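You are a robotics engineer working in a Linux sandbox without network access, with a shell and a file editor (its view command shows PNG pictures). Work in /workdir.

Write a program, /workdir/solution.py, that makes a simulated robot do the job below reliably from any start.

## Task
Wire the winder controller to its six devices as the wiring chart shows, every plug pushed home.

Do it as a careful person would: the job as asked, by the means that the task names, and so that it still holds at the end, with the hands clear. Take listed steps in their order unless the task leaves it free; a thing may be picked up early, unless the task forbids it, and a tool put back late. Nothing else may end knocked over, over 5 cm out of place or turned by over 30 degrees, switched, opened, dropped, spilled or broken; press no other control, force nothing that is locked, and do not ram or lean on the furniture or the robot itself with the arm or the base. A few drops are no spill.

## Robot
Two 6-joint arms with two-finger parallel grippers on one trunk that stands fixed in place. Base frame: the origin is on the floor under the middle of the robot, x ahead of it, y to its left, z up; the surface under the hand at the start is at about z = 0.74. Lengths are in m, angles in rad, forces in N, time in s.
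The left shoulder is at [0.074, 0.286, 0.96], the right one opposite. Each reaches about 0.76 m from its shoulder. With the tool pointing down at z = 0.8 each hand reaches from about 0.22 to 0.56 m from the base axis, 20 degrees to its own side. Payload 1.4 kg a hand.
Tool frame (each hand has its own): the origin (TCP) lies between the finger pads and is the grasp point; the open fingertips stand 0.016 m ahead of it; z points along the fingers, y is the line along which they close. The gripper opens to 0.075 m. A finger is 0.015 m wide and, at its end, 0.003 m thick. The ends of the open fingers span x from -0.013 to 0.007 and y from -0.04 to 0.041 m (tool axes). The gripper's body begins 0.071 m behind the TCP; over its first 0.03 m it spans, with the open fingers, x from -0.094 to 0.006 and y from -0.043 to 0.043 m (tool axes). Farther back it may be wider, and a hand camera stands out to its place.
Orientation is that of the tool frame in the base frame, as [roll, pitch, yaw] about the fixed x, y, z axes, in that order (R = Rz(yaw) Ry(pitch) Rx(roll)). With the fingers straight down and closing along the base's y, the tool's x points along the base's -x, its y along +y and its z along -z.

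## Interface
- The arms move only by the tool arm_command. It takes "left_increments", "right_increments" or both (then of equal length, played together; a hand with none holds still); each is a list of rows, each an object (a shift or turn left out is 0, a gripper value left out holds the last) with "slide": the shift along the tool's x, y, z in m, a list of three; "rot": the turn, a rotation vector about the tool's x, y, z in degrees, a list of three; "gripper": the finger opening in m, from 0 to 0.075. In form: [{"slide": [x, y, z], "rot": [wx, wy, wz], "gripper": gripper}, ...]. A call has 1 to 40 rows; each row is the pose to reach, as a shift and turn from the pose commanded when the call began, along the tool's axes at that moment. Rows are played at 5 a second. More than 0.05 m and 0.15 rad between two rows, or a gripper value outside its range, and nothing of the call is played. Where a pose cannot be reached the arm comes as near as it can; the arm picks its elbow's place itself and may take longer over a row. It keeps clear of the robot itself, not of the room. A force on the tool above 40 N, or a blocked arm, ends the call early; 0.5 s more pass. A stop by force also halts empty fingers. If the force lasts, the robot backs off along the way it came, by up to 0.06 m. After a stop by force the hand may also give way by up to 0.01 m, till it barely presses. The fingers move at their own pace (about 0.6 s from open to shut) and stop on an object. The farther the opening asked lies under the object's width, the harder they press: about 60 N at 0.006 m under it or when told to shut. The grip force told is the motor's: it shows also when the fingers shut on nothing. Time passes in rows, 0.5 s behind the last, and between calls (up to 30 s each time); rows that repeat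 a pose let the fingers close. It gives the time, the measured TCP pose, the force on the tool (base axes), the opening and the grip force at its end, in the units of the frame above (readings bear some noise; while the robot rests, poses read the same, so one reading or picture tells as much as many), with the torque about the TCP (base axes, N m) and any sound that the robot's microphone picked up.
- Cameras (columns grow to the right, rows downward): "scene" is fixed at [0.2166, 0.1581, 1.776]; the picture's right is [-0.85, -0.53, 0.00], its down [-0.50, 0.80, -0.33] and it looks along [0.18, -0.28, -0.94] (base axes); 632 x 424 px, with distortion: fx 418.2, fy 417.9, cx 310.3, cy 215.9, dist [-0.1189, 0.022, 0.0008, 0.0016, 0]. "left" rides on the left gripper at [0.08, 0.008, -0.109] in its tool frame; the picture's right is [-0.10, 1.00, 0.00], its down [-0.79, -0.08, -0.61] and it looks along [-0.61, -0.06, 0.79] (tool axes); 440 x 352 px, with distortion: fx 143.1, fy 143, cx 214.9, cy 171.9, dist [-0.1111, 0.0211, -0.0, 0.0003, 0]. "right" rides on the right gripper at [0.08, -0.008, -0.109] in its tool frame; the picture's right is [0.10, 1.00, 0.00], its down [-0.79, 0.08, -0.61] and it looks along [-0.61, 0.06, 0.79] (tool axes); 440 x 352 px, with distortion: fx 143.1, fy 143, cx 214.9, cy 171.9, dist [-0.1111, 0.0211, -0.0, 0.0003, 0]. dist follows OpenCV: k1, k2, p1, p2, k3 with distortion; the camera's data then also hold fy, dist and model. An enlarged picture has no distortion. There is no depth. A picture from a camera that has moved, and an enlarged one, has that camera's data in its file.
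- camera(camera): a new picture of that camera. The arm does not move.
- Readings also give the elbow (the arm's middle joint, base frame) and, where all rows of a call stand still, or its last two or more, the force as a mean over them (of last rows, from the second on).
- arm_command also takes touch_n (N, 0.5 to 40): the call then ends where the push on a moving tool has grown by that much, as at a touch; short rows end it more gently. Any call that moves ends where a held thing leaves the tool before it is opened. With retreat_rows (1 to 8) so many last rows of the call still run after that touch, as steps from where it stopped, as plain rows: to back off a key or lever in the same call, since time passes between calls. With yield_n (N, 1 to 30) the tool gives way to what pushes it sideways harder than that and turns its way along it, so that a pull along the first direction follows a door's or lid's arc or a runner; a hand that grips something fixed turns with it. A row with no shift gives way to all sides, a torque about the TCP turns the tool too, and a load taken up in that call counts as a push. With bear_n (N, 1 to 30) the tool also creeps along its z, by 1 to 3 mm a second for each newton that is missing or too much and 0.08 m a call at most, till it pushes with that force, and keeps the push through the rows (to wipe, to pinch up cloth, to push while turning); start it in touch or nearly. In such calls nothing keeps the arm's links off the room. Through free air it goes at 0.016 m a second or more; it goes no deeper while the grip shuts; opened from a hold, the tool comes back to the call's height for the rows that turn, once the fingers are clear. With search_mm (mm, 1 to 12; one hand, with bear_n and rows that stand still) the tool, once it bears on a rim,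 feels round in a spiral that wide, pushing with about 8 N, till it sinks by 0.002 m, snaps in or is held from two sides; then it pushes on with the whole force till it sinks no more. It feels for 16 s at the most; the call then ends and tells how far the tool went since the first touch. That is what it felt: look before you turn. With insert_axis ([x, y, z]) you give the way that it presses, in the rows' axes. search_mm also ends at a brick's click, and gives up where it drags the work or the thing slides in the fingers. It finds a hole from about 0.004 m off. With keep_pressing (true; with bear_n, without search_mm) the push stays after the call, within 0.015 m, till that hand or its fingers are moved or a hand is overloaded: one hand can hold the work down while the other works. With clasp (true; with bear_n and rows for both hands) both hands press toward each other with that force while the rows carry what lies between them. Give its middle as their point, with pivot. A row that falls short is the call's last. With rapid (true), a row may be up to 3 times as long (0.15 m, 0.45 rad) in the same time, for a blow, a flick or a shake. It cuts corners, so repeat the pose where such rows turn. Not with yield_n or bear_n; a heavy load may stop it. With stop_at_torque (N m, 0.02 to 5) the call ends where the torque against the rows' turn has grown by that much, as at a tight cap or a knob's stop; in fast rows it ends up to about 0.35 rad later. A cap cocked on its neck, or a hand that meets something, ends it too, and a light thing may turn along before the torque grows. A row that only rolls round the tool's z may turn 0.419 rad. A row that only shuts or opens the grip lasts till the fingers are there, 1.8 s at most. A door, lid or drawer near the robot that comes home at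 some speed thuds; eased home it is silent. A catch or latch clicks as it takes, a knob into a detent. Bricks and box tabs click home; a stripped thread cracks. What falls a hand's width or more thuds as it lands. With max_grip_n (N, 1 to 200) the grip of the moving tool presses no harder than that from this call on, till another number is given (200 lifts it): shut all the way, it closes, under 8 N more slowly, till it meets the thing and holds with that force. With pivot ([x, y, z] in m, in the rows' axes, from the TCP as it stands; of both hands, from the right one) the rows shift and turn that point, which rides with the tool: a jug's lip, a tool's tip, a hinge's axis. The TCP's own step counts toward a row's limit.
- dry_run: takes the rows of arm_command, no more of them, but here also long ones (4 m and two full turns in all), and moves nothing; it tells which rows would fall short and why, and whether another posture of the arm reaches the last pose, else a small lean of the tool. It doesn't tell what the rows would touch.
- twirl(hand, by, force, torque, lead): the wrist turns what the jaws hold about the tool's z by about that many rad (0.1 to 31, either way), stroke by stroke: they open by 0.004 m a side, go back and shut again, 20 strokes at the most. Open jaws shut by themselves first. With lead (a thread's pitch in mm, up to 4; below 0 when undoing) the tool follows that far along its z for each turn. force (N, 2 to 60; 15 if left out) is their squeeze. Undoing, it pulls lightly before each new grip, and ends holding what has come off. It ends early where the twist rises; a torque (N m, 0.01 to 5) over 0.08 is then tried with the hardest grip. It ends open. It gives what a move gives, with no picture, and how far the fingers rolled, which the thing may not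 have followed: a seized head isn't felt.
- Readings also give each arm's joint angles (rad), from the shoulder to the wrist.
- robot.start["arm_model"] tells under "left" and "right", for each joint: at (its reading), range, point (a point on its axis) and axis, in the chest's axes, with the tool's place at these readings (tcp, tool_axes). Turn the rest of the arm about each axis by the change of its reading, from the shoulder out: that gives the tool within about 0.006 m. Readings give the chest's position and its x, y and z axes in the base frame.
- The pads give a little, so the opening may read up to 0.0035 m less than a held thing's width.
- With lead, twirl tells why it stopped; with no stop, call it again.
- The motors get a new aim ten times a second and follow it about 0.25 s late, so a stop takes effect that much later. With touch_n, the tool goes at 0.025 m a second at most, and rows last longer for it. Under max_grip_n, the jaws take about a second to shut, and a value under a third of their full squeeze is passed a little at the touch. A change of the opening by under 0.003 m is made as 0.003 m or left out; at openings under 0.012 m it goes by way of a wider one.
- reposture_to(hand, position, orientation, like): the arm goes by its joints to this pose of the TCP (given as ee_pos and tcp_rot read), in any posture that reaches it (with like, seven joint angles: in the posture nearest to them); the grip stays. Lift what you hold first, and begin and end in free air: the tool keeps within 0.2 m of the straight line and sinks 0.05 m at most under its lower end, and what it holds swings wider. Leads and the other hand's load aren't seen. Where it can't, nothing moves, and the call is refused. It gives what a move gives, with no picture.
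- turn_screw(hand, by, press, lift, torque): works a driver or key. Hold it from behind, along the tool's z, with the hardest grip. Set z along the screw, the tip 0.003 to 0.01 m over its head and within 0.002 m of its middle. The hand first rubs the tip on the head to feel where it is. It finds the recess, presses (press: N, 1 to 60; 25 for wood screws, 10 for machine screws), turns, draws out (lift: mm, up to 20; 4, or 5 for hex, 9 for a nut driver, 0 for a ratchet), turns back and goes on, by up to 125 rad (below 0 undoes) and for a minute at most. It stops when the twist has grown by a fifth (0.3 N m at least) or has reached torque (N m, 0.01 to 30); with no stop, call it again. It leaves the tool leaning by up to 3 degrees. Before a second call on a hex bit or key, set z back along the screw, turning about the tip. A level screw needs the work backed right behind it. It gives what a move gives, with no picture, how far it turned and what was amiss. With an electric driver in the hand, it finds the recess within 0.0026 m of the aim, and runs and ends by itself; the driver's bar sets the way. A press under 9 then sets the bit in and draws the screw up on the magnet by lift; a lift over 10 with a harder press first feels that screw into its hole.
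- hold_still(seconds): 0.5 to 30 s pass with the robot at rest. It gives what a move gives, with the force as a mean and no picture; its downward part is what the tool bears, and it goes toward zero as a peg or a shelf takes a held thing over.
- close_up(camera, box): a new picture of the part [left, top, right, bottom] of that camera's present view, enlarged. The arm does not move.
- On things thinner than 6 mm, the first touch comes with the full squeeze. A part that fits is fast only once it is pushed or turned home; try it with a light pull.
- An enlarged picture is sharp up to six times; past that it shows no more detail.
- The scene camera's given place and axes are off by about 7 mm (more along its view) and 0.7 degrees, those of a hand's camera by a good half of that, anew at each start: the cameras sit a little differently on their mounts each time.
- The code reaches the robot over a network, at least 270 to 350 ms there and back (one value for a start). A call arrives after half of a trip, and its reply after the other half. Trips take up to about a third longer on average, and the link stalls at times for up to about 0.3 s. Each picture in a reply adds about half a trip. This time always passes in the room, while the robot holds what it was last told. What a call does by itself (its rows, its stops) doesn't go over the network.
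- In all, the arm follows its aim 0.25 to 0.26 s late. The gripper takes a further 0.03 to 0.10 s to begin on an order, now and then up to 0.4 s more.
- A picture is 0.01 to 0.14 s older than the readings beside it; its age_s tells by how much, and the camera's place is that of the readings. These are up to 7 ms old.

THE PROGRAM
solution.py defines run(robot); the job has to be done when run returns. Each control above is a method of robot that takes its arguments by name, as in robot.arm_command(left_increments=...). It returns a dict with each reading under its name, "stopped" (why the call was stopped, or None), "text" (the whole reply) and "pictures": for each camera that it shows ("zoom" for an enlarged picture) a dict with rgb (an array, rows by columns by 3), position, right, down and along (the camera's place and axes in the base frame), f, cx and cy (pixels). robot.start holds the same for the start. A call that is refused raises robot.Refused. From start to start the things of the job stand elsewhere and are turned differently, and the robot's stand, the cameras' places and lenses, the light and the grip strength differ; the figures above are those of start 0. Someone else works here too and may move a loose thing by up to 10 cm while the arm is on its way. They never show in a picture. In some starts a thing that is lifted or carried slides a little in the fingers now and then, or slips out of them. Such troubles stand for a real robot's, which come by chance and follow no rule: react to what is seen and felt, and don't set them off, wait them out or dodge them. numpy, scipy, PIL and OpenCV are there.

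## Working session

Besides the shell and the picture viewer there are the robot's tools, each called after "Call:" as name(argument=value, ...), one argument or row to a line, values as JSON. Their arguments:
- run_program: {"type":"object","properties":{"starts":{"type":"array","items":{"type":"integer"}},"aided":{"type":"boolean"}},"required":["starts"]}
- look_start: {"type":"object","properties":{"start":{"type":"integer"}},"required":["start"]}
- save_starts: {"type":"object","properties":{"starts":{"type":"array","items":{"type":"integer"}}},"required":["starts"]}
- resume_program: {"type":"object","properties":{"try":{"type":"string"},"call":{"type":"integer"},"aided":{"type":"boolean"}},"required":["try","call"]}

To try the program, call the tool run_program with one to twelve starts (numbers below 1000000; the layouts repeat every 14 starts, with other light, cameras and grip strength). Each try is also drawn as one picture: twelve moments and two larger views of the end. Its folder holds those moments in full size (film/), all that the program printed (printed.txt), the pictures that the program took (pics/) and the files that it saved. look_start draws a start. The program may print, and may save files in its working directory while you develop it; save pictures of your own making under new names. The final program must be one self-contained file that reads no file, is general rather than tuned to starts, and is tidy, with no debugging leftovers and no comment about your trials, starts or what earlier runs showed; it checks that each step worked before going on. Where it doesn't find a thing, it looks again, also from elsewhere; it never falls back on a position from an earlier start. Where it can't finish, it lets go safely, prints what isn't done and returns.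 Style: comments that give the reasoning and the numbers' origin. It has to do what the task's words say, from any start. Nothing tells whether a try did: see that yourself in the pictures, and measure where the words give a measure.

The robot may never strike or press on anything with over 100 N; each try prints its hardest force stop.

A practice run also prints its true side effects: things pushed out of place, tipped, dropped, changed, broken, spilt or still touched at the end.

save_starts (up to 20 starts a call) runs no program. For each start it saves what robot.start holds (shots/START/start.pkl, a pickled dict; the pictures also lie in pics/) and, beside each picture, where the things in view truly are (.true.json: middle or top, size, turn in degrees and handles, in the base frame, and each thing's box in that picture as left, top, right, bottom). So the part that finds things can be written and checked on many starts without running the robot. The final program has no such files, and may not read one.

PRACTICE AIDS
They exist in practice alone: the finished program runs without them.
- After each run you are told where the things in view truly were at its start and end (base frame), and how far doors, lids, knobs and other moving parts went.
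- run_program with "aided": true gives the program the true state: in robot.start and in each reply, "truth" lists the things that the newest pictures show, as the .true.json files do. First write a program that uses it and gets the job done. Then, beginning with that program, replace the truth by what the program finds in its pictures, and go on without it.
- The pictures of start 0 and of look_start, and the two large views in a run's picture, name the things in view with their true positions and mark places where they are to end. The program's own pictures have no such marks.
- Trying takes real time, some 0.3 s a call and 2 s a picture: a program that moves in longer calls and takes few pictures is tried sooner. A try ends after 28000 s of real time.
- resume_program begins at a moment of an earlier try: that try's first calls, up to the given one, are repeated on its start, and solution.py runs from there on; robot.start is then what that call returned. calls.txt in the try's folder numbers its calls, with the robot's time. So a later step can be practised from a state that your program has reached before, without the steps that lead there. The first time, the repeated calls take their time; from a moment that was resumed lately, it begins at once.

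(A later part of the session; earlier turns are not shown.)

View /workdir/runs/039_start110/film.png

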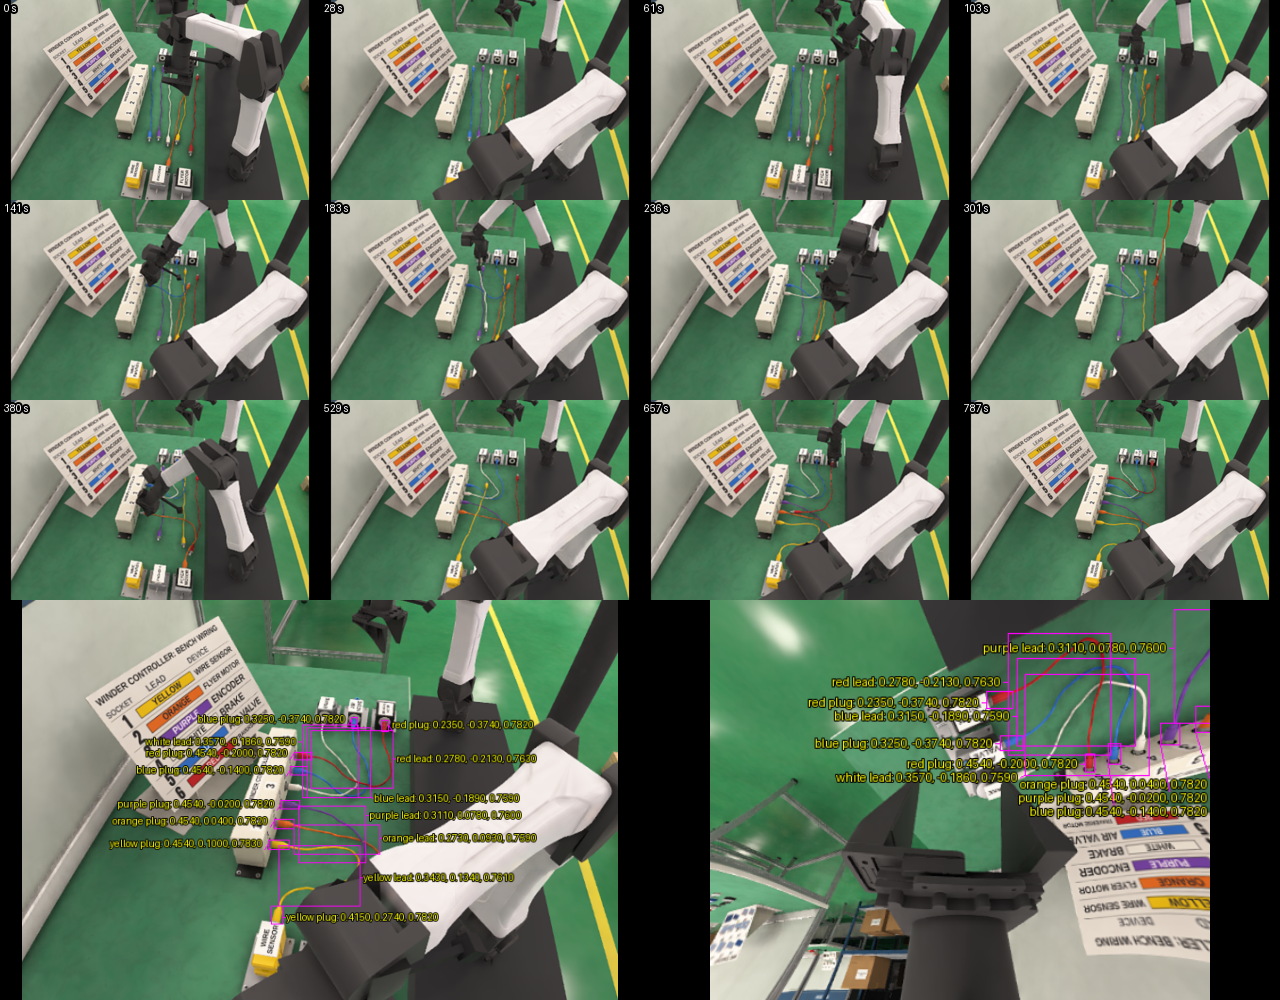

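```bash
cd /workdir && cat src/30_rings.py src/35_cell.py src/45_cords.py
```

```text
# ---- Sockets -----------------------------------------------------------------------------
CIRCLE = np.linspace(0, 2 * math.pi, 48, endpoint=False)


def ellipse_points(ellipse, scale):
    """Points round an OpenCV ellipse; scale may be an array, which adds a first axis."""
    middle, (a, b), angle = ellipse
    spokes = np.column_stack([a / 2 * np.cos(CIRCLE), b / 2 * np.sin(CIRCLE)]) @ turn(UP, rad(angle))[:2, :2].T
    return middle + np.multiply.outer(scale, spokes)


def ellipse_misfit(ellipse, points):
    middle, (a, b), angle = ellipse
    local = (points - middle) @ turn(UP, rad(angle))[:2, :2]
    return np.abs(np.hypot(local[:, 0] * 2 / a, local[:, 1] * 2 / b) - 1)


def ring_kind(grey, ellipse):
    """+1 for a controller's ring, -1 for a device's, else 0.

    The controller's is dark from 0.70 of its radius outward, on a light panel and round a dark hole.
    A device's is light from 0.52 of its radius outward, on a darker face and round a dark middle.
    """
    hole, middle, inner, band, outer, rim, round_about = sample(
        grey, ellipse_points(ellipse, np.array([0.3, 0.43, 0.58, 0.76, 0.85, 1.09, 1.17])))
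    if (np.mean(round_about > 1.4 * outer + 5) > 0.9 and np.mean(inner > 1.2 * outer + 5) > 0.85
            and np.median(hole) < 0.8 * np.median(inner)):
        return 1
    if (np.mean(band > 1.1 * rim + 5) > 0.8 and np.mean(band > 1.2 * middle + 5) > 0.9
            and np.median(inner) > 0.75 * np.median(band) and np.median(band) > 60):
        return -1
    return 0


def circle_pose(rays):
    """Middle and the two possible normals of the unit circle on whose cone the rays lie."""
    mean = unit(rays.mean(0))
    across = unit(np.cross(mean, ACROSS))
    axes = np.array([across, np.cross(mean, across), mean])
    local = rays @ axes.T
    size = local[:, 0].std()
    x, y = local[:, 0] / local[:, 2] / size, local[:, 1] / local[:, 2] / size
    a, b, c, d, e, f = np.linalg.svd(np.column_stack([x * x, x * y, y * y, x, y, np.ones_like(x)]))[2][-1]
    cone = np.array([[a, b / 2, d / 2 * size], [b / 2, c, e / 2 * size], [d / 2 * size, e / 2 * size, f * size ** 2]])
    (low, mid, high), vectors = np.linalg.eigh(cone * np.sign(a))
    if not low < 0 < mid:
        return []
    along, wide = vectors[:, 0] * np.sign(vectors[2, 0]), vectors[:, 2]
    g, h = math.sqrt((high - mid) / (high - low)), math.sqrt((mid - low) / (high - low))
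    return [((s * g * low * wide + h * high * along) @ axes / math.sqrt(-high * low), (s * g * wide + h * along) @ axes)
            for s in (1, -1)]


def find_rings(view):
    """Whole socket rings in a picture: (row, middle, inward normal), the last two in the camera's axes."""
    # The blue channel parts the white rings from the yellow device too.
    grey = cv2.GaussianBlur(view.rgb @ np.float32([0.2, 0.2, 0.6]), (0, 0), 0.7)
    found = []
    for threshold in range(25, 215, 12):
        for contour in cv2.findContours((grey > threshold).astype(np.uint8), cv2.RETR_LIST, cv2.CHAIN_APPROX_NONE)[0]:
            if 28 < len(contour) < 1000:
                ellipse = cv2.fitEllipse(contour)
                short, long = sorted(ellipse[1])
                if short > max(9, 0.35 * long) and \
                        ellipse_misfit(ellipse, contour[:, 0]).max() * short / 2 < 1 + 0.02 * short:
                    found.append((ring_kind(grey, ellipse), ellipse))
    rings, taken = [], []
    for kind, ellipse in found:
        if not kind or any(kind == other and math.dist(ellipse[0], place) < min(ellipse[1]) / 2 for other, place in taken):
            continue
        taken.append((kind, ellipse[0]))
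        for _ in range(2):
            spokes = ellipse_points(ellipse, np.linspace(0.84, 1.16, 33))
            slope = kind * np.gradient(sample(grey, spokes), axis=0)
            weight = np.maximum(slope - 0.5 * slope.max(0), 0)[..., None] + 1e-9
            edge = (spokes * weight).sum(0) / weight.sum(0)
            keep = np.ones(len(edge), bool)
            for _ in range(3):
                ellipse = cv2.fitEllipse(edge[keep].astype(np.float32))
                misfit = ellipse_misfit(ellipse, edge)
                keep = misfit < max(3 * np.median(misfit), 0.005)
        poses = circle_pose(view.rays(edge[keep]))
        if not poses or not view.inside(edge, 2).all():
            continue
        # Sockets are level, which settles the normal; where it points tells the row.
        middle, normal = min(poses, key=lambda item: abs(view.camera[2, :3] @ item[1]))
        inward = view.camera[:3, :3] @ normal
        row = "controller" if inward[0] > 0.8 else "left" if inward[1] > 0.8 else "right" if inward[1] < -0.8 else None
        # The inside of either kind of ring may look like the other kind. Before the fit, a hand may be off by 9 degrees.
        if row and (kind > 0) == (row == "controller") and abs(inward[2]) < 0.25:
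            middle = middle * RING_RADIUS[row]
            if abs(carry(view.camera, middle)[2] - SOCKET_Z) < 0.01 + rad(9) * norm(middle):
                rings.append((row, middle, normal))
    return rings


def find_apexes(views):
    """Lines of sight to the two fingertips, from pictures of them before different backgrounds."""
    view = views[0]
    light = np.max([cv2.GaussianBlur(other.rgb.max(2), (0, 0), 0.8) for other in views], 0)
    apexes = carry(view.tool, finger_apexes(view.width))
    millimetre = 0.001 / view.pixel_size(apexes[0])
    # The fingers are the dark things that come in from the picture's lower edge.
    finger, background = np.percentile(light, [5, 60])
    dark = cv2.morphologyEx((light < finger + 0.25 * (background - finger)).astype(np.uint8), cv2.MORPH_OPEN,
                            np.ones((3, 3)))
    labels = cv2.connectedComponents(dark)[1]
    rows, columns = np.nonzero(np.isin(labels, labels[-1]) & (dark > 0))
    pixels = []
    for column, row in view.project(apexes):
        near = np.hypot(columns - column, rows - row) < 15 * millimetre
        if not near.any():
            return None
        end = near & (rows < rows[near].min() + 1.5 * millimetre)
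        pixels.append([columns[end].mean(), rows[near].min() - 0.5])
    return view.rays(pixels)


class Cell:
    """The twelve sockets, fitted together with both arms' errors to all rings seen.

    A row of sockets is a straight level line, given by its middle's x and y and its inward heading, and by
    how much blur changes its rings' size.
    """

    def __init__(self, arms):
        self.arms = arms
        self.rows, self.views, self.apexes = {}, [], {}
        self.chart = None                          # its frame, once it has been read

    def row_frame(self, row):
        x, y, heading, _ = self.rows[row]
        return pose(turn(UP, heading), [x, y, SOCKET_Z])

    def sockets(self, row):
        """Socket frames (x inward) from left to right, as one faces them."""
        places = ((ROW_COUNT[row] - 1) / 2 - np.arange(ROW_COUNT[row])) * ROW_PITCH[row]
        return self.row_frame(row) @ pose(np.eye(3), np.outer(places, ACROSS))

    def add(self, view):
        """Takes in the rings of a view; tells the rows that it shows whole."""
        view.rings, whole = find_rings(view), []
        for row, count in ROW_COUNT.items():
            rings = [ring for ring in view.rings if ring[0] == row]
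            if len(rings) == count:
                whole.append(row)
                middle, normal = np.mean([ring[1:] for ring in rings], 0)
                self.rows.setdefault(row, [*carry(view.camera, middle)[:2], heading_of(view.camera[:3, :3] @ normal), 0])
        self.views.append(view)
        return whole

    def sightings(self, arm, partial):
        """(view, row, socket, middle, normal) for each ring whose socket is certain."""
        found = []
        for view in (view for view in self.views if view.arm is arm):
            for row in self.rows:
                sockets = self.sockets(row)
                rings = sorted((ring for ring in view.rings if ring[0] == row),
                               key=lambda ring: -carry(view.camera, ring[1]) @ sockets[0, :3, 1])
                for k, (_, middle, normal) in enumerate(rings):
                    distances = norm(sockets[:, :3, 3] - carry(view.camera, middle))
                    if len(rings) == len(sockets):
                        found.append((view, row, k, middle, normal))
                    elif partial and distances.min() < 0.02:
                        found.append((view, row, distances.argmin(), middle, normal))
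        return found

    def misfits(self, numbers, seen):
        """Takes the numbers on. The unit is a usual misfit: 0.5 mm across the line of sight, 2 mm along it, 2 degrees."""
        *errors, rows = np.split(numbers, len(USUAL_ERROR) * np.arange(1, len(self.arms) + 1))
        self.rows = dict(zip(self.rows, rows.reshape(-1, 4)))
        for arm, error in zip(self.arms, errors):
            arm.take_error(error)
        frames = {row: self.sockets(row) for row in self.rows}
        parts = [(error - USUAL_ERROR) / ERROR_SPREAD for error in errors]
        parts.append(np.array([row[3] for row in self.rows.values()]) / 0.01)
        for arm, (*state, rows, sockets, middles, normals) in seen.items():
            cameras = arm.corrected(*state) @ arm.mount_error
            local = inverse(cameras) @ [frames[row][k] for row, k in zip(rows, sockets)]
            miss, sight = local[:, :3, 3] - middles * [[1 + self.rows[row][3]] for row in rows], unit(middles)
            parts += [(miss - 0.75 * sight * dot(sight, miss)[:, None]) / 0.0005, np.cross(local[:, :3, 0], normals) / rad(2)]
        for arm, (apexes, rays) in self.apexes.items():
            parts.append((unit(carry(inverse(arm.camera_in_tool), apexes)) - rays) / 0.001)
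        return np.concatenate([part.ravel() for part in parts])

    def fit(self):
        """Whole rows first, as they need no calibration to be told apart; then all rings. Gives the rms misfit."""
        for partial in (False, True):
            seen = {arm: [np.array(column) for column in zip(*((*view.state, *rest) for view, *rest in found))]
                    for arm in self.arms if (found := self.sightings(arm, partial))}
            numbers = fit_numbers(lambda numbers: self.misfits(numbers, seen),
                                  np.concatenate([*(arm.error for arm in self.arms), *self.rows.values()]), 5)
            misfits = self.misfits(numbers, seen)
            for view in self.views:
                view.arm.place(view)
        return float(np.sqrt(np.mean(misfits ** 2)))


# ---- Cords in pictures -------------------------------------------------------------------
# A cord is stiff and arches from a seated plug: the length along it, and its height over the bench there.
ARCH = (0.0, 0.09, 0.17, 0.24), (SOCKET_Z - BENCH_Z, 0.036, 0.016, CORD_RADIUS)
RAISED_Z = BENCH_Z + 0.008                         # the fingertips can get past a cord that is lower than this


def cord_labels(view, colour, hidden):
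    """The connected patches of a colour, less specks and glints."""
    mask = (masks_of(view)[colour] & ~hidden).astype(np.uint8)
    if colour in ("orange", "yellow"):             # red and orange blur into the green through these hues
        mask = cv2.morphologyEx(mask, cv2.MORPH_OPEN, np.ones((3, 3)))
    _, labels, sizes, _ = cv2.connectedComponentsWithStats(mask)
    return np.where(sizes[labels, cv2.CC_STAT_AREA] >= 20, labels, 0)


def cord_points(view, colour, hidden):
    """Points of a lead as if it lay flat on the bench, one to each 5 mm square."""
    points = view.on_level(np.argwhere(cord_labels(view, colour, hidden))[:, ::-1], BENCH_Z + CORD_RADIUS)
    _, square, count = np.unique(np.round(points / 0.005), axis=0, return_inverse=True, return_counts=True)
    return np.column_stack([np.bincount(square.ravel(), column, len(count)) / count for column in points.T])


def lengths_along(points, start):
    """How far along a cord each of its points is from the start; hidden stretches are bridged the shortest way."""
    distances = cdist(*[np.vstack([start, points])] * 2) + 1e-6
    links = np.where(distances < 0.014, distances, minimum_spanning_tree(distances).toarray())
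    return dijkstra(links, directed=False, indices=0)[1:]


def raise_arches(points, eyes, seats):
    """Moves a cord's points up their lines of sight to the height that the cord has so near its seated plugs."""
    for _ in range(3 if seats and len(points) else 0):
        height = BENCH_Z + np.interp(np.min([lengths_along(points, seat) for seat in seats], 0), *ARCH)
        points = points + (eyes - points) * ((height - points[:, 2]) / (eyes - points)[:, 2])[:, None]
    return points


def crossed(view, colour, plug, hidden):
    """Whether another cord runs over the plug: 12 mm2 of it show on the plug, and it goes on beside it."""
    inner, outer = (hull_mask(view, plug_solids(plug, margin)[:2]) for margin in (-0.002, 0.004))
    for other in COLOURS:
        if other != colour and masks_of(view)[other][inner].any():
            labels = cord_labels(view, other, hidden)
            on_plug = labels[inner & (labels > 0)]
            if np.isin(on_plug, labels[~outer]).sum() * view.pixel_size(plug[:3, 3]) ** 2 > 12e-6:
                return True
    return False


def straight_stretch(points, near):
    """A frame on the cord near a point, as if a plug lay there; None where the cord isn't plain and flat."""
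    points = points[norm(flat(points - near)) < 0.018]
    if len(points) < 5 or points[:, 2].max() > RAISED_Z:
        return None
    _, spread, axes = np.linalg.svd(flat(points - points.mean(0)) / math.sqrt(len(points)))
    return frame(flat(points.mean(0)) + LYING_Z * UP, axes[0]) if spread[0] > 0.008 and spread[1] < 0.0022 else None


def final_loop(first, second):
    """Where a cord will lie between two seats: a curve that leaves both along their axes, at the cord's length."""
    share = np.linspace(0, 1, 81)[:, None]
    for reach in np.arange(0.05, 0.4, 0.01):
        a, b, c, d = (carry(end, -back * AHEAD) for end, back in ((first, 0), (first, reach), (second, reach), (second, 0)))
        points = (1 - share) ** 3 * a + 3 * share * (1 - share) * ((1 - share) * b + share * c) + share ** 3 * d
        along = np.r_[0, norm(np.diff(points, axis=0)).cumsum()]
        if along[-1] > LEAD_SPAN - 0.01:
            break
    return flat(points) + np.outer(BENCH_Z + np.interp(np.minimum(along, along[-1] - along), *ARCH), UP)
```

```bash
cd /workdir && cat src/40_plugs.py
```

```text
# ---- Plugs in pictures -------------------------------------------------------------------
# Hue and half its range, in degrees; the bench is green, at about 140.
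HUES = {"red": (358, 13), "orange": (23, 11), "yellow": (49, 14), "blue": (213, 20), "purple": (272, 33)}
COLOURS = [*HUES, "white"]
# The plug's radius along its axis, the cord included, for telling what it hides.
PROFILE = np.array([(-0.05, CORD_RADIUS + 0.001), (TAIL, CONE_RADII[0]), (BARREL_REAR - 1e-5, CONE_RADII[1]),
                    (BARREL_REAR, BARREL_RADIUS), (BARREL_FRONT, BARREL_RADIUS), (BARREL_FRONT + 1e-5, NUT_RADIUS),
                    (NUT_FRONT, NUT_RADIUS), (NUT_FRONT + 1e-5, PIN_RADIUS), (PIN_TIP, PIN_RADIUS)])


def colour_masks(rgb):
    """Which pixels have each lead's colour, and which the grey of metal or the bench's green."""
    hue, saturation, value = cv2.split(cv2.cvtColor(cv2.GaussianBlur(rgb, (0, 0), 0.8) / 255, cv2.COLOR_RGB2HSV))
    masks = {name: (np.abs((hue - middle + 180) % 360 - 180) < half) & (saturation > 0.3) & (value > 0.15)
             for name, (middle, half) in HUES.items()}
    masks["bench"] = (np.abs(hue - 140) < 30) & (saturation > 0.3)
    bench = np.median(value[masks["bench"]]) if masks["bench"].any() else 0.5
    masks["grey"] = (saturation < 0.3) & (value > 0.5 * bench)
    masks["white"] = (saturation < 0.22) & (value > 1.2 * bench)
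    return masks


def hull_mask(view, solids, margin=0):
    """The pixels covered by convex solids, each given by its corners."""
    mask = np.zeros(view.rgb.shape[:2], np.uint8)
    for corners in solids:
        if (carry(inverse(view.camera), corners)[:, 2] > 0.02).all():
            cv2.fillConvexPoly(mask, cv2.convexHull(np.round(view.project(corners)).astype(np.int32)), 1)
    return cv2.dilate(mask, np.ones((2 * margin + 1,) * 2)) > 0


def finger_mask(view, margin=2):
    sections = carry(view.tool, finger_sections(view.width))
    return hull_mask(view, np.concatenate([sections[:, 1:], sections[:, :-1]], 2).reshape(-1, 8, 3), margin)


def pick_pixels(view, mask, pixels, outside=False):
    rows, columns = (np.clip(np.round(pixels[..., k]).astype(int), 0, mask.shape[1 - k] - 1) for k in (1, 0))
    return np.where(view.inside(pixels), mask[rows, columns], outside)


def facing(plug, eye):
    """The plug's frame, rolled so that its z points toward the eye."""
    axis = plug[..., :3, 0]
    across = unit(np.cross(eye - plug[..., :3, 3], axis))
    return pose(np.stack([axis, across, np.cross(axis, across)], -1), plug[..., :3, 3])


def surface(along, radius, angles):
    """Points round the axis in a facing frame; angle 0 faces the eye."""
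    along, radius, angles = np.broadcast_arrays(np.reshape(along, (-1, 1)), np.reshape(radius, (-1, 1)), angles)
    return np.stack([along, radius * np.sin(angles), radius * np.cos(angles)], -1).reshape(-1, 3)


PROBES = {"barrel": surface([-0.015, -0.01, -0.005, 0, 0.005], BARREL_RADIUS, np.radians([-50, 0, 50])),
          "cone": surface([-0.031, -0.026, -0.022], [CORD_RADIUS, 0.004, 0.005], [0.0]),
          "nut": surface([0.0105, 0.014], NUT_RADIUS, np.radians([-45, 0, 45])),
          "pin": surface([0.02, 0.025], PIN_RADIUS, [0.0]),
          "beside": surface([-0.027, -0.014, -0.005, 0.004], [0.0095, 0.011, 0.011, 0.011], np.radians([-90, 90]))}


def plug_likeness(view, colour, plugs):
    """0 to 1 for each of the poses: a coloured barrel and cone, a grey nut and pin, and nothing like it beside."""
    frames, masks = facing(plugs, view.eye)[..., None, :, :], masks_of(view)
    pixels = {part: view.project(carry(frames, points)) for part, points in PROBES.items()}
    light = {part: sample(view.rgb[..., 1], pixels[part]) for part in pixels}
    score = 1.0
    for part, where in pixels.items():
        coloured = pick_pixels(view, masks[colour], where)
        if colour == "white" and part != "barrel":     # the nut is a duller white
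            coloured &= light[part] > 0.83 * np.median(light["barrel"], -1, keepdims=True)
        good = {"barrel": coloured, "cone": coloured, "beside": ~coloured}.get(
            part, pick_pixels(view, masks["grey"], where) & ~coloured)
        shown = ~pick_pixels(view, masks["fingers"], where, outside=True)
        # A hidden probe counts as half a hit.
        share = np.where(shown, good, 0.5).mean(-1)
        score = score * {"barrel": share ** 2, "cone": 0.5 + share / 2, "pin": 0.7 + 0.3 * share}.get(part, share)
    return score


def masks_of(view):
    if not hasattr(view, "masks"):
        view.masks = dict(colour_masks(view.rgb), fingers=finger_mask(view) if hasattr(view, "tool") else None)
    return view.masks


def find_plugs(view, colour, hidden):
    """Plugs of a colour that lie on the bench, as (likeness, frame); hidden masks the pixels of other things."""
    mask = cv2.morphologyEx((masks_of(view)[colour] & ~hidden).astype(np.uint8), cv2.MORPH_CLOSE, np.ones((3, 3)))
    depth = cv2.distanceTransform(mask, cv2.DIST_L2, 5)
    rows, columns = np.nonzero((depth > 2.5) & (depth == cv2.dilate(depth, np.ones((5, 5)))))
    places = view.on_level(np.column_stack([columns, rows]), LYING_Z)
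    radii = depth[rows, columns] * view.pixel_size(places)
    found, tried = [], []
    for k in np.argsort(-radii):
        # A barrel is 8 mm in radius, a cord 2; farther off than 0.55 m a plug is too small to judge.
        if (0.005 < radii[k] < 0.013 and norm(places[k] - view.eye) < 0.55
                and all(norm(places[k] - other) > 0.007 for other in tried)):
            tried.append(places[k])
            axes = level(np.radians(np.arange(0, 360, 7.5)))[:, None]
            plugs = frame(places[k] + axes * np.linspace(-0.006, 0.016, 12)[:, None], axes).reshape(-1, 4, 4)
            scores = plug_likeness(view, colour, plugs)
            best = plugs[scores > 0.97 * scores.max()] if scores.max() > 0.3 else []
            if len(best):
                found.append((scores.max(), frame(best[:, :3, 3].mean(0), unit(best[:, :3, 0].mean(0)))))
    plugs = []
    for score, plug in sorted(found, key=lambda item: -item[0]):
        if all(norm(plug[:3, 3] - other[:3, 3]) > 0.016 for _, other in plugs):
            plugs.append((score, plug))
    return plugs


def alike(plug, other):
    """Whether two sightings are of a plug that hasn't moved, within what a view from above can tell."""
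    distance, angle = gap(plug, other)
    return distance < 0.015 and angle < rad(20)


def plug_edges(plug, eye):
    """Points on the edges of a plug that the eye can see, and points just beyond them along those edges."""
    seen_from = facing(plug, eye)
    eye = carry(inverse(seen_from), eye)
    points, ahead = [], []
    for first, last, count in ((1, 2, 5), (3, 4, 12), (5, 6, 3), (7, 8, 4)):       # outlines of the four parts
        along, radius = np.linspace(PROFILE[first], PROFILE[last], count + 2).T
        slope = (radius[-1] - radius[0]) / (along[-1] - along[0])
        angle = math.acos(np.clip((radius[0] + slope * (eye[0] - along[0])) / eye[2], -1, 1))
        points.append(surface(along[1:-1], radius[1:-1], [-angle, angle]))
        ahead.append(surface(along[2:], radius[2:], [-angle, angle]))
    for along, radius in ((BARREL_REAR, BARREL_RADIUS), (BARREL_FRONT, BARREL_RADIUS if eye[0] < 0 else NUT_RADIUS),
                          (NUT_FRONT, NUT_RADIUS), (PIN_TIP - 0.0007, PIN_RADIUS - 0.0002)):
        points.append(surface(along, radius, CIRCLE))
        ahead.append(surface(along, radius, CIRCLE + 0.02))
    points, ahead = np.concatenate(points), np.concatenate(ahead)
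    sight = points + unit(eye - points) * np.arange(0.001, 0.04, 0.001)[:, None, None]
    seen = (norm(sight[..., 1:]) > np.interp(sight[..., 0], *PROFILE.T, right=0) - 0.0001).all(0)
    local = inverse(plug) @ seen_from
    return carry(local, points[seen]), carry(local, ahead[seen])


def fit_plug(view, plug, expected, spread):
    """Fits a plug's frame to the edges in a view; also gives the share of its edges that were found.

    It is drawn toward the expected frame, by the spread of the shift (x, y, z) and the turn (y, z) in that frame.
    """
    image = cv2.GaussianBlur(view.rgb, (0, 0), 0.7)
    millimetre = 0.001 / view.pixel_size(plug[:3, 3])

    def moved(numbers):
        return expected @ pose(turn(np.r_[0, numbers[3:]]), numbers[:3])

    start = inverse(expected) @ plug
    numbers, share = np.r_[start[:3, 3], -math.asin(start[2, 0]), heading_of(start[:3, 0])], 0.0
    for reach in (2.5, 2.0, 1.5, 1.0, 0.8, 0.8):   # mm to each side of where an edge should be
        points, ahead = plug_edges(moved(numbers), view.eye)
        pixels = view.project(carry(moved(numbers), points))
        normals = unit(view.project(carry(moved(numbers), ahead)) - pixels) @ [[0, 1], [-1, 0]]
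        shown = ~pick_pixels(view, masks_of(view)["fingers"], pixels, outside=True)
        if shown.sum() < 25:
            return plug, 0.0
        points, pixels, normals = points[shown], pixels[shown], normals[shown]
        steps = np.linspace(-1, 1, 41)[:, None] * max(reach * millimetre, 2.0)
        strength = norm(np.gradient(sample(image, pixels + steps[..., None] * normals), steps[:, 0], axis=0))
        # The strongest change of colour across the edge counts, a near one more than a far one.
        peak = (strength * (1 - 0.5 * (steps / steps[-1]) ** 2)).argmax(0)
        height = np.take_along_axis(strength, peak[None], 0)[0]
        weight = (np.abs(steps - steps[peak, 0]) < 2) * np.maximum(strength - 0.7 * height, 0) + 1e-9
        offsets = (steps * weight).sum(0) / weight.sum(0) / millimetre
        trust = np.clip(height / 8, 0, 1) * (peak % 40 > 0)
        slopes = np.column_stack([dot(view.project(carry(moved(numbers + 1e-5 * change), points)) - pixels, normals)
                                  for change in np.eye(5)]) / 1e-5 / millimetre
        step = np.zeros(5)
        for _ in range(6):
            # Neighbouring points err together, so each counts as less sure (0.6 mm) than it is.
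            weight = trust / (1 + ((offsets - slopes @ step) / (0.35 * reach)) ** 2) / 0.6 ** 2
            step = np.linalg.solve((slopes.T * weight) @ slopes + np.diag(spread ** -2.0),
                                   (slopes.T * weight) @ offsets - numbers / spread ** 2)
        numbers = numbers + step
        share = np.mean((np.abs(offsets - slopes @ step) < max(0.45, 0.7 / millimetre)) & (trust > 0.4))
    return moved(numbers), float(share)


def fit_lying(view, plug):
    # It may rest on a cord or a base plate, and the arm's calibration is good to about 2 mm.
    lying = frame(np.r_[plug[:2, 3], LYING_Z], level(heading_of(plug[:3, 0])))
    return fit_plug(view, plug, lying, np.array([0.02, 0.02, 0.002, 0.04, 0.5]))


def plug_solids(plug, margin=0.0005):
    """Corners of convex solids that cover a plug: pin, nut and barrel, cone and the start of the cord."""
    parts = ((NUT_FRONT, PIN_TIP, PIN_RADIUS), (BARREL_REAR, NUT_FRONT, NUT_RADIUS), (-0.04, BARREL_REAR, CONE_RADII[1]))
    return [carry(plug, surface([rear, front], radius + margin, CIRCLE[::3])) for rear, front, radius in parts]


def fit_socket(view, row, socket, *plugs):
    """A socket's frame shifted within its face onto the ring as seen past the plugs, and the correlation (up to 1)."""
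    hidden = masks_of(view)["fingers"] | hull_mask(view, [part for plug in plugs for part in plug_solids(plug)], 1)
    step, half, play = 0.0002, 100, 30             # a patch 40 mm across that may be shifted by 6 mm
    z, y = np.mgrid[-half - play:half + play + 1, -half - play:half + play + 1] * step
    radius = np.hypot(y, z)
    # The light parts: round the hole and outside the controller's dark ring, or the device's white ring.
    light = ((radius > 0.0056) & (radius < 0.0096) | (radius > RING_RADIUS[row]) if row == "controller"
             else (radius > 0.0094) & (radius < RING_RADIUS[row]))
    pattern = cv2.GaussianBlur(light.astype(np.float32), (0, 0), 2)
    y, z, radius = (grid[play:-play, play:-play] for grid in (y, z, radius))
    pixels = view.project(carry(socket, np.stack([0 * y, y, z], -1)))
    shown = (~pick_pixels(view, hidden, pixels, outside=True) & (radius < half * step)).astype(np.float32)
    if shown.mean() < 0.05:
        return socket, 0.0
    patch = np.log(sample(view.rgb @ np.float32([0.2, 0.2, 0.6]), pixels) + 25).astype(np.float32)
    scores = np.nan_to_num(cv2.matchTemplate(pattern, patch, cv2.TM_CCOEFF_NORMED, mask=shown), posinf=0)
    best = np.unravel_index(scores.argmax(), scores.shape)
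    return socket @ pose(np.eye(3), [0, (play - best[1]) * step, (play - best[0]) * step]), float(scores.max())


def standing_out(view, row, socket, colour):
    """How far a plug of that colour stands out of a socket; None if the view shows none there."""
    for _ in range(2):
        socket = fit_socket(view, row, socket, seat(socket), seat(socket) @ back_by(0.008))[0]
    plugs = seat(socket) @ back_by(np.arange(-0.003, 0.0131, 0.001))
    likeness = plug_likeness(view, colour, plugs)
    if likeness.max() < 0.25:
        return None
    # The hole keeps the plug on the socket's axis, so only its depth is free.
    plug = fit_plug(view, plugs[likeness > 0.97 * likeness.max()].mean(0), seat(socket), np.array([0.01, 0.0004, 0.0004, 0.02, 0.02]))[0]
    return -carry(inverse(seat(socket)), plug[:3, 3])[0]
```

```bash
cd /workdir && cat src/50_space.py
```

```text
# ---- Room to move, and ways to hold a plug -------------------------------------------------
def hand_points(arm, opening):
    """Points on the outside of a hand, in its tool frame: fingers, body, wrist, and the camera on its stick."""
    sections = finger_sections(opening)
    fingers = np.linspace(sections[:, :-1], sections[:, 1:], 3, endpoint=False)
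    body = list(itertools.product(np.linspace(-0.094, 0.006, 6), (-0.043, 0, 0.043), (-0.071, -0.1)))
    wrist = [(0.04 * math.cos(angle) - 0.044, 0.04 * math.sin(angle), z) for angle in CIRCLE[::6] for z in (-0.13, -0.17)]
    camera = arm.mount[:3, 3] + corners([-0.012] * 3, [0.012] * 3)
    stick = np.linspace([0.0, 0.0, -0.112], arm.mount[:3, 3], 5)
    return np.concatenate([np.reshape(part, (-1, 3)) for part in (fingers, sections[:, -1], body, wrist, camera, stick)])


def hand_boxes(arm, opening):
    """The same hand as boxes, the gap between its fingers included, to hold against thin things."""
    steps = np.linspace(FINGER[0, 0], FINGER[-1, 0], 8)
    front, rear, thick = (np.interp(-(steps[1:] + steps[:-1]) / 2, -FINGER[:, 0], FINGER[:, k]) for k in (1, 2, 3))
    side = opening / 2 + thick
    boxes = [*zip(zip(front, -side, steps[1:]), zip(rear, side, steps[:-1])),
             ((-0.094, -0.043, -0.17), (0.006, 0.043, steps[-1])), (arm.mount[:3, 3] - (0.08, 0.012, 0.012), arm.mount[:3, 3] + 0.012)]
    return Boxes([(np.eye(4), low, high) for low, high in boxes])


class Boxes:
    """Obstacles, each a frame with a box's low and high corner in it."""

    def __init__(self, boxes):
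        self.boxes = boxes

    def clearance(self, tools, points, margins=0.0):
        """For each pose, the least distance from the points that ride with it to any box; 50 mm at the most."""
        world = carry(tools[..., None, :, :], points)
        least = np.full(world.shape[:-2], 0.05)
        for where, low, high in self.boxes if world.size else []:
            local = (world - where[:3, 3]) @ where[:3, :3]
            beyond = np.maximum(low - local, local - high)
            deepest = np.maximum(np.maximum(beyond[..., 0], beyond[..., 1]), beyond[..., 2])
            if deepest.min() < 0.05:
                least = np.minimum(least, (np.where(deepest > 0, norm(np.maximum(beyond, 0)), deepest) - margins).min(-1))
        return least

    def solids(self):
        return [carry(where, corners(low, high)) for where, low, high in self.boxes]


def furniture(cell):
    """The controller, the chart behind it and the devices, measured in pictures squared up to their faces."""
    floor, boxes = BENCH_Z - SOCKET_Z, []
    if cell.chart is not None:
        boxes.append((cell.chart, (-0.03, -0.18, BENCH_Z - CHART_FOOT_Z), (0.25, 0.245, 0.28)))
    elif "controller" in cell.rows:                # wherever it may stand
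        boxes.append((cell.row_frame("controller"), (0.05, -0.4, floor), (0.4, 0.4, 0.35)))
    for row in cell.rows:
        if row == "controller":
            boxes += [(cell.row_frame(row), (0, -0.188, floor), (0.066, 0.188, 0.055)),
                      (cell.row_frame(row), (0, -0.215, floor), (0.066, 0.215, floor + 0.003))]
        else:
            for socket in cell.sockets(row):
                boxes += [(socket, (0, -0.027, floor), (0.09, 0.027, 0.027)),
                          (socket, (-0.002, -0.039, floor), (0.1, 0.039, floor + 0.007))]
    return boxes


# The trunk overhangs the bench's near edge. Dry runs tell that the robot stops a hand whose place, as read,
# comes into these boxes: the trunk's plate and the shoulders' seats. A hand on its way gives them a wide berth.
TRUNK = Boxes([(np.eye(4), (-0.2, -0.46, 0.795), (0.164, 0.46, 0.865)),
               *((np.eye(4), (-0.2, y - 0.06, 0.82), (0.174, y + 0.06, 0.89)) for y in (-0.286, 0.286))])
BERTH = np.eye(4), (-0.2, -0.46, 0.77), (0.185, 0.46, 0.89)
PLUG_BOX = (TAIL + 0.004, -0.008, -0.008), (PIN_TIP - 0.002, 0.008, 0.008)
PLUG_POINTS = surface([TAIL, BARREL_REAR, NUT_FRONT, PIN_TIP], [0.0035, 0.008, 0.0087, 0.005], CIRCLE[::12])
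PAD_MIDDLE = -0.009                                # the pads lie on the barrel's rear two thirds


def rolled(angle):
    return pose(turn(AHEAD, angle), np.zeros(3))


def back_by(distance):
    return pose(np.eye(3), np.multiply.outer(-np.asarray(distance), AHEAD))


def seat(socket):
    """The frame of a plug that is home: its nut bears on the face."""
    return socket @ back_by(NUT_FRONT)


class Grasp:
    """A way to take a lying plug. The hand is tilted along the plug, and may be rolled round it to get past a
    wall, or be turned off its line (the closing fingers square it up), or face it from the pin's side."""

    def __init__(self, tilt, roll, swing, flipped):
        self.tilt, self.roll, self.swing, self.flipped = rad(tilt), rad(roll), rad(swing), flipped
        self.opening = 2 * (BARREL_RADIUS / math.cos(self.swing) + 0.012 * math.tan(abs(self.swing)) + 0.0045)
        self.narrow = 2 * BARREL_RADIUS + 0.002
        # How far the tips can reach past the plug's axis with the lower one 1 mm off the bench.
        self.depth = (LYING_Z - BENCH_Z - 0.001 - (self.opening / 2 + 0.002) * math.sin(abs(self.roll))) / math.cos(self.roll)
        axes = tool_axes(0.0, self.tilt)
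        front, rear = (apply(axes, FINGER[:3, [k, 3, 0]] * [1, 0, 1]) for k in (1, 2))
        height = rear[0, 2] + self.depth
        front = np.r_[rear[:1], front]
        middle = sum(np.interp(height, edge[:, 2], edge[:, 0]) for edge in (front, rear)) / 2
        hold = pose(turn(UP, math.pi * flipped), np.zeros(3)) @ pose(axes, [-middle, 0, -height])
        self.hold = back_by(-PAD_MIDDLE) @ hold                                  # the tool in the held plug's frame
        askew = pose(turn(UP, self.swing), np.zeros(3)) @ rolled(self.roll)
        self.take = back_by(-PAD_MIDDLE) @ askew @ hold
        self.way = askew[:3, 2]                                                  # the hand comes from there
        self.cost = abs(roll) / 12 + (swing / 12) ** 2 + max(0.0, 0.005 - self.depth) / 0.001


class CordGrasp:
    """A way to take a lying cord with the fingertips. Turned well off its line and tilted backward,
    the hand gets at a cord beside the trunk; the closing fingers kink the cord into line."""
    depth = LYING_Z - BENCH_Z

    def __init__(self, tilt, swing, flipped):
        self.tilt, self.roll, self.swing, self.flipped = rad(tilt), 0.0, rad(swing), flipped
        self.narrow = 2 * ((CORD_RADIUS + 0.0045) / math.cos(self.swing) + 0.006 * math.tan(abs(self.swing)))
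        self.opening = max(self.narrow, 0.025)
        axes = tool_axes(math.pi * flipped, self.tilt)
        lowest = axes @ [FINGER[0, 1 if tilt < 0 else 2], 0, FINGER[0, 0]]
        self.hold = pose(axes, -lowest - self.depth * UP)
        self.take = pose(turn(UP, self.swing), np.zeros(3)) @ self.hold
        self.way = -self.take[:3, 2] if tilt < 0 else UP
        self.cost = 2 + (swing / 25) ** 2


GRASPS = [grasp for options in itertools.product((5, 15, 22, 29, 35, 40), (-22, -15, -8, 0, 8, 15, 22),
                                                 (-24, -12, 0, 12, 24), (False, True))
          if (grasp := Grasp(*options)).depth > 0.0015]
# Tilted backward by 28 degrees, the gripper's body is still 20 mm off the bench.
CORD_GRASPS = [CordGrasp(tilt, swing, flipped) for flipped in (False, True)
               for tilt, swing in ((0, 0), (10, 0), *((-28, side * swing) for side in (1, -1) for swing in (35, 50, 62)))]
HOVER = 0.04 * UP
HANG_BEHIND = 0.03                                 # a hoisted cord curves back this far before it hangs straight
DRAG = 0.05                                        # pulled along for its own length, a plug trails straight behind its cord
LEAD_IN = 0.045                                    # the straight run up to a socket


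def shortfall(value, least, enough, soft=False):
    """A cost: 0 with enough, rising to 4 at the least that will do; under that prohibitive, or if soft 1 more for 5 mm."""
    under = 4 + (least - value) / 0.005 if soft else 100.0
    return np.where(value < least, under, 4 * np.clip((enough - value) / (enough - least), 0, 1) ** 2)


def reach_cost(arm, *tools):
    return shortfall(np.min([arm.room(tool) for tool in tools], 0), 0.04, 0.3)


def hovering(plug, grasp):
    """The tool's pose before it goes down to take something."""
    return plug @ shifted(grasp.take, norm(HOVER) * grasp.way)


def take_costs(arm, plug, grasps, fixed, loose, raised, bold=False):
    """The cost of each grasp for a lying plug, among fixed boxes, loose plugs and the points of raised cords.

    A bold hand may press those cords out of its way.
    """
    tools = plug @ [grasp.take for grasp in grasps]
    costs = reach_cost(arm, tools, shifted(tools, norm(HOVER) * apply(plug[:3, :3], [grasp.way for grasp in grasps])))
    costs += [grasp.cost for grasp in grasps]
    raised = raised[norm(raised - plug[:3, 3]) < 0.19]
    # What lies over the plug would be lifted with it.
    over = Boxes([(plug, (BARREL_REAR - 0.005, -BARREL_RADIUS, -0.01), (PIN_TIP, BARREL_RADIUS, 0.1))])
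    costs += shortfall(over.clearance(np.eye(4), raised), 0.002, 0.012, bold) * (1 + bold)
    for opening in {grasp.opening for grasp in grasps}:
        which = (costs < 50) & [grasp.opening == opening for grasp in grasps]
        points = hand_points(arm, opening)
        # Only the fingertips are placed by sight; the rest of the hand may be off by 3 degrees round them.
        costs[which] += shortfall(fixed.clearance(tools[which], points, 0.05 * norm(points)), -0.001, 0.008)
        if plug[0, 3] < BERTH[2][0] + 0.17 and which.any():
            costs[which] += shortfall(TRUNK.clearance(arm.chain.forward(arm.solve(tools[which])), points), -0.002, 0.015)
        # Other plugs give way, and so does an arch by a few millimetres.
        costs[which] += np.minimum(shortfall(loose.clearance(tools[which], points), -0.002, 0.005), 12)
        costs[which] += 2 * shortfall(hand_boxes(arm, opening).clearance(inverse(tools[which]), raised), -0.003, 0.012, bold)
    return costs


def push_cost(arm, socket, hold, fixed, rolls=np.radians(np.arange(-35, 36, 5.0))):
    """The least cost of pushing a plug home that is held so, and the roll round the socket that gives it."""
    rolls = np.atleast_1d(rolls)
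    before, home = (seat(socket) @ back_by(distance) @ rolled(rolls) @ hold for distance in (LEAD_IN, 0.0))
    costs = reach_cost(arm, before, home) + np.abs(rolls) / rad(20)
    joints = arm.solve(home)
    aims = joints + arm.winding(joints, inverse(hold)[:3, 3], 25 * socket[:3, 0])
    low, high = arm.chain.limits.T
    costs += shortfall(np.minimum(aims - low, high - aims).min(-1), -0.1, 0.1)
    costs += shortfall(fixed.clearance(home, hand_points(arm, 2 * BARREL_RADIUS)), 0.004, 0.013)
    # Far from the shoulder, its friction lets the hand rise and sink by jerks.
    costs += shortfall(-norm(flat(socket[:3, 3] - arm.chain.point[0])), -0.7, -0.45) * 2
    return costs.min(), rolls[costs.argmin()]


def hoisted(arm, tool, over, length, clear=0.05):
    """Poses that let so much of a lead hang clear over places on the bench.

    For a short length the tool keeps its axes. Higher up the arm gets only with the hand stretched out
    (the more so, the higher), and within about 0.25 to 0.5 m of its shoulder.
    """
    height = BENCH_Z + clear + length
    if length < 0.3:
        return pose(tool[..., :3, :3], flat(over) + height * UP)
    tilt, farthest = (np.interp(height, (1.26, 1.38), ends) for ends in ((rad(80), rad(100)), (0.53, 0.45)))
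    out = flat(over - arm.chain.point[0])
    place = flat(arm.chain.point[0]) + unit(out) * np.clip(norm(out) + HANG_BEHIND, 0.26, farthest)[..., None]
    return pose(tool_axes(heading_of(out), tilt), place + height * UP)


def dragged(home, spots):
    """Where a lead's loose plug ends up that touches down on a spot while the other is taken home."""
    out = flat(spots - home[:3, 3])
    return spots - unit(out) * np.maximum(norm(out) - LEAD_SPAN, 0)[..., None]


def eased(arm, tools):
    """The poses, leaned away from the shoulder and lowered as little as the arm needs; and the cost."""
    lean, drop = np.array(list(itertools.product(np.radians(np.arange(0, 76, 15)), np.arange(0, 0.13, 0.04)))).T
    tools = tools[..., None, :, :]
    out = unit(flat(tools[..., :3, 3] - arm.chain.point[0]))
    options = pose(turn(np.cross(out, UP) * lean[:, None]) @ tools[..., :3, :3], tools[..., :3, 3] - drop[:, None] * UP)
    costs = lean / rad(60) + drop / 0.02 + 100 * (arm.room(options) < 0.08) + 100 * ((options[..., 2, 3] < BENCH_Z + 0.06) & (drop > 0))
    best = costs.argmin(-1)[..., None, None, None]
    return np.take_along_axis(options, best, -3)[..., 0, :, :], costs.min(-1)
```

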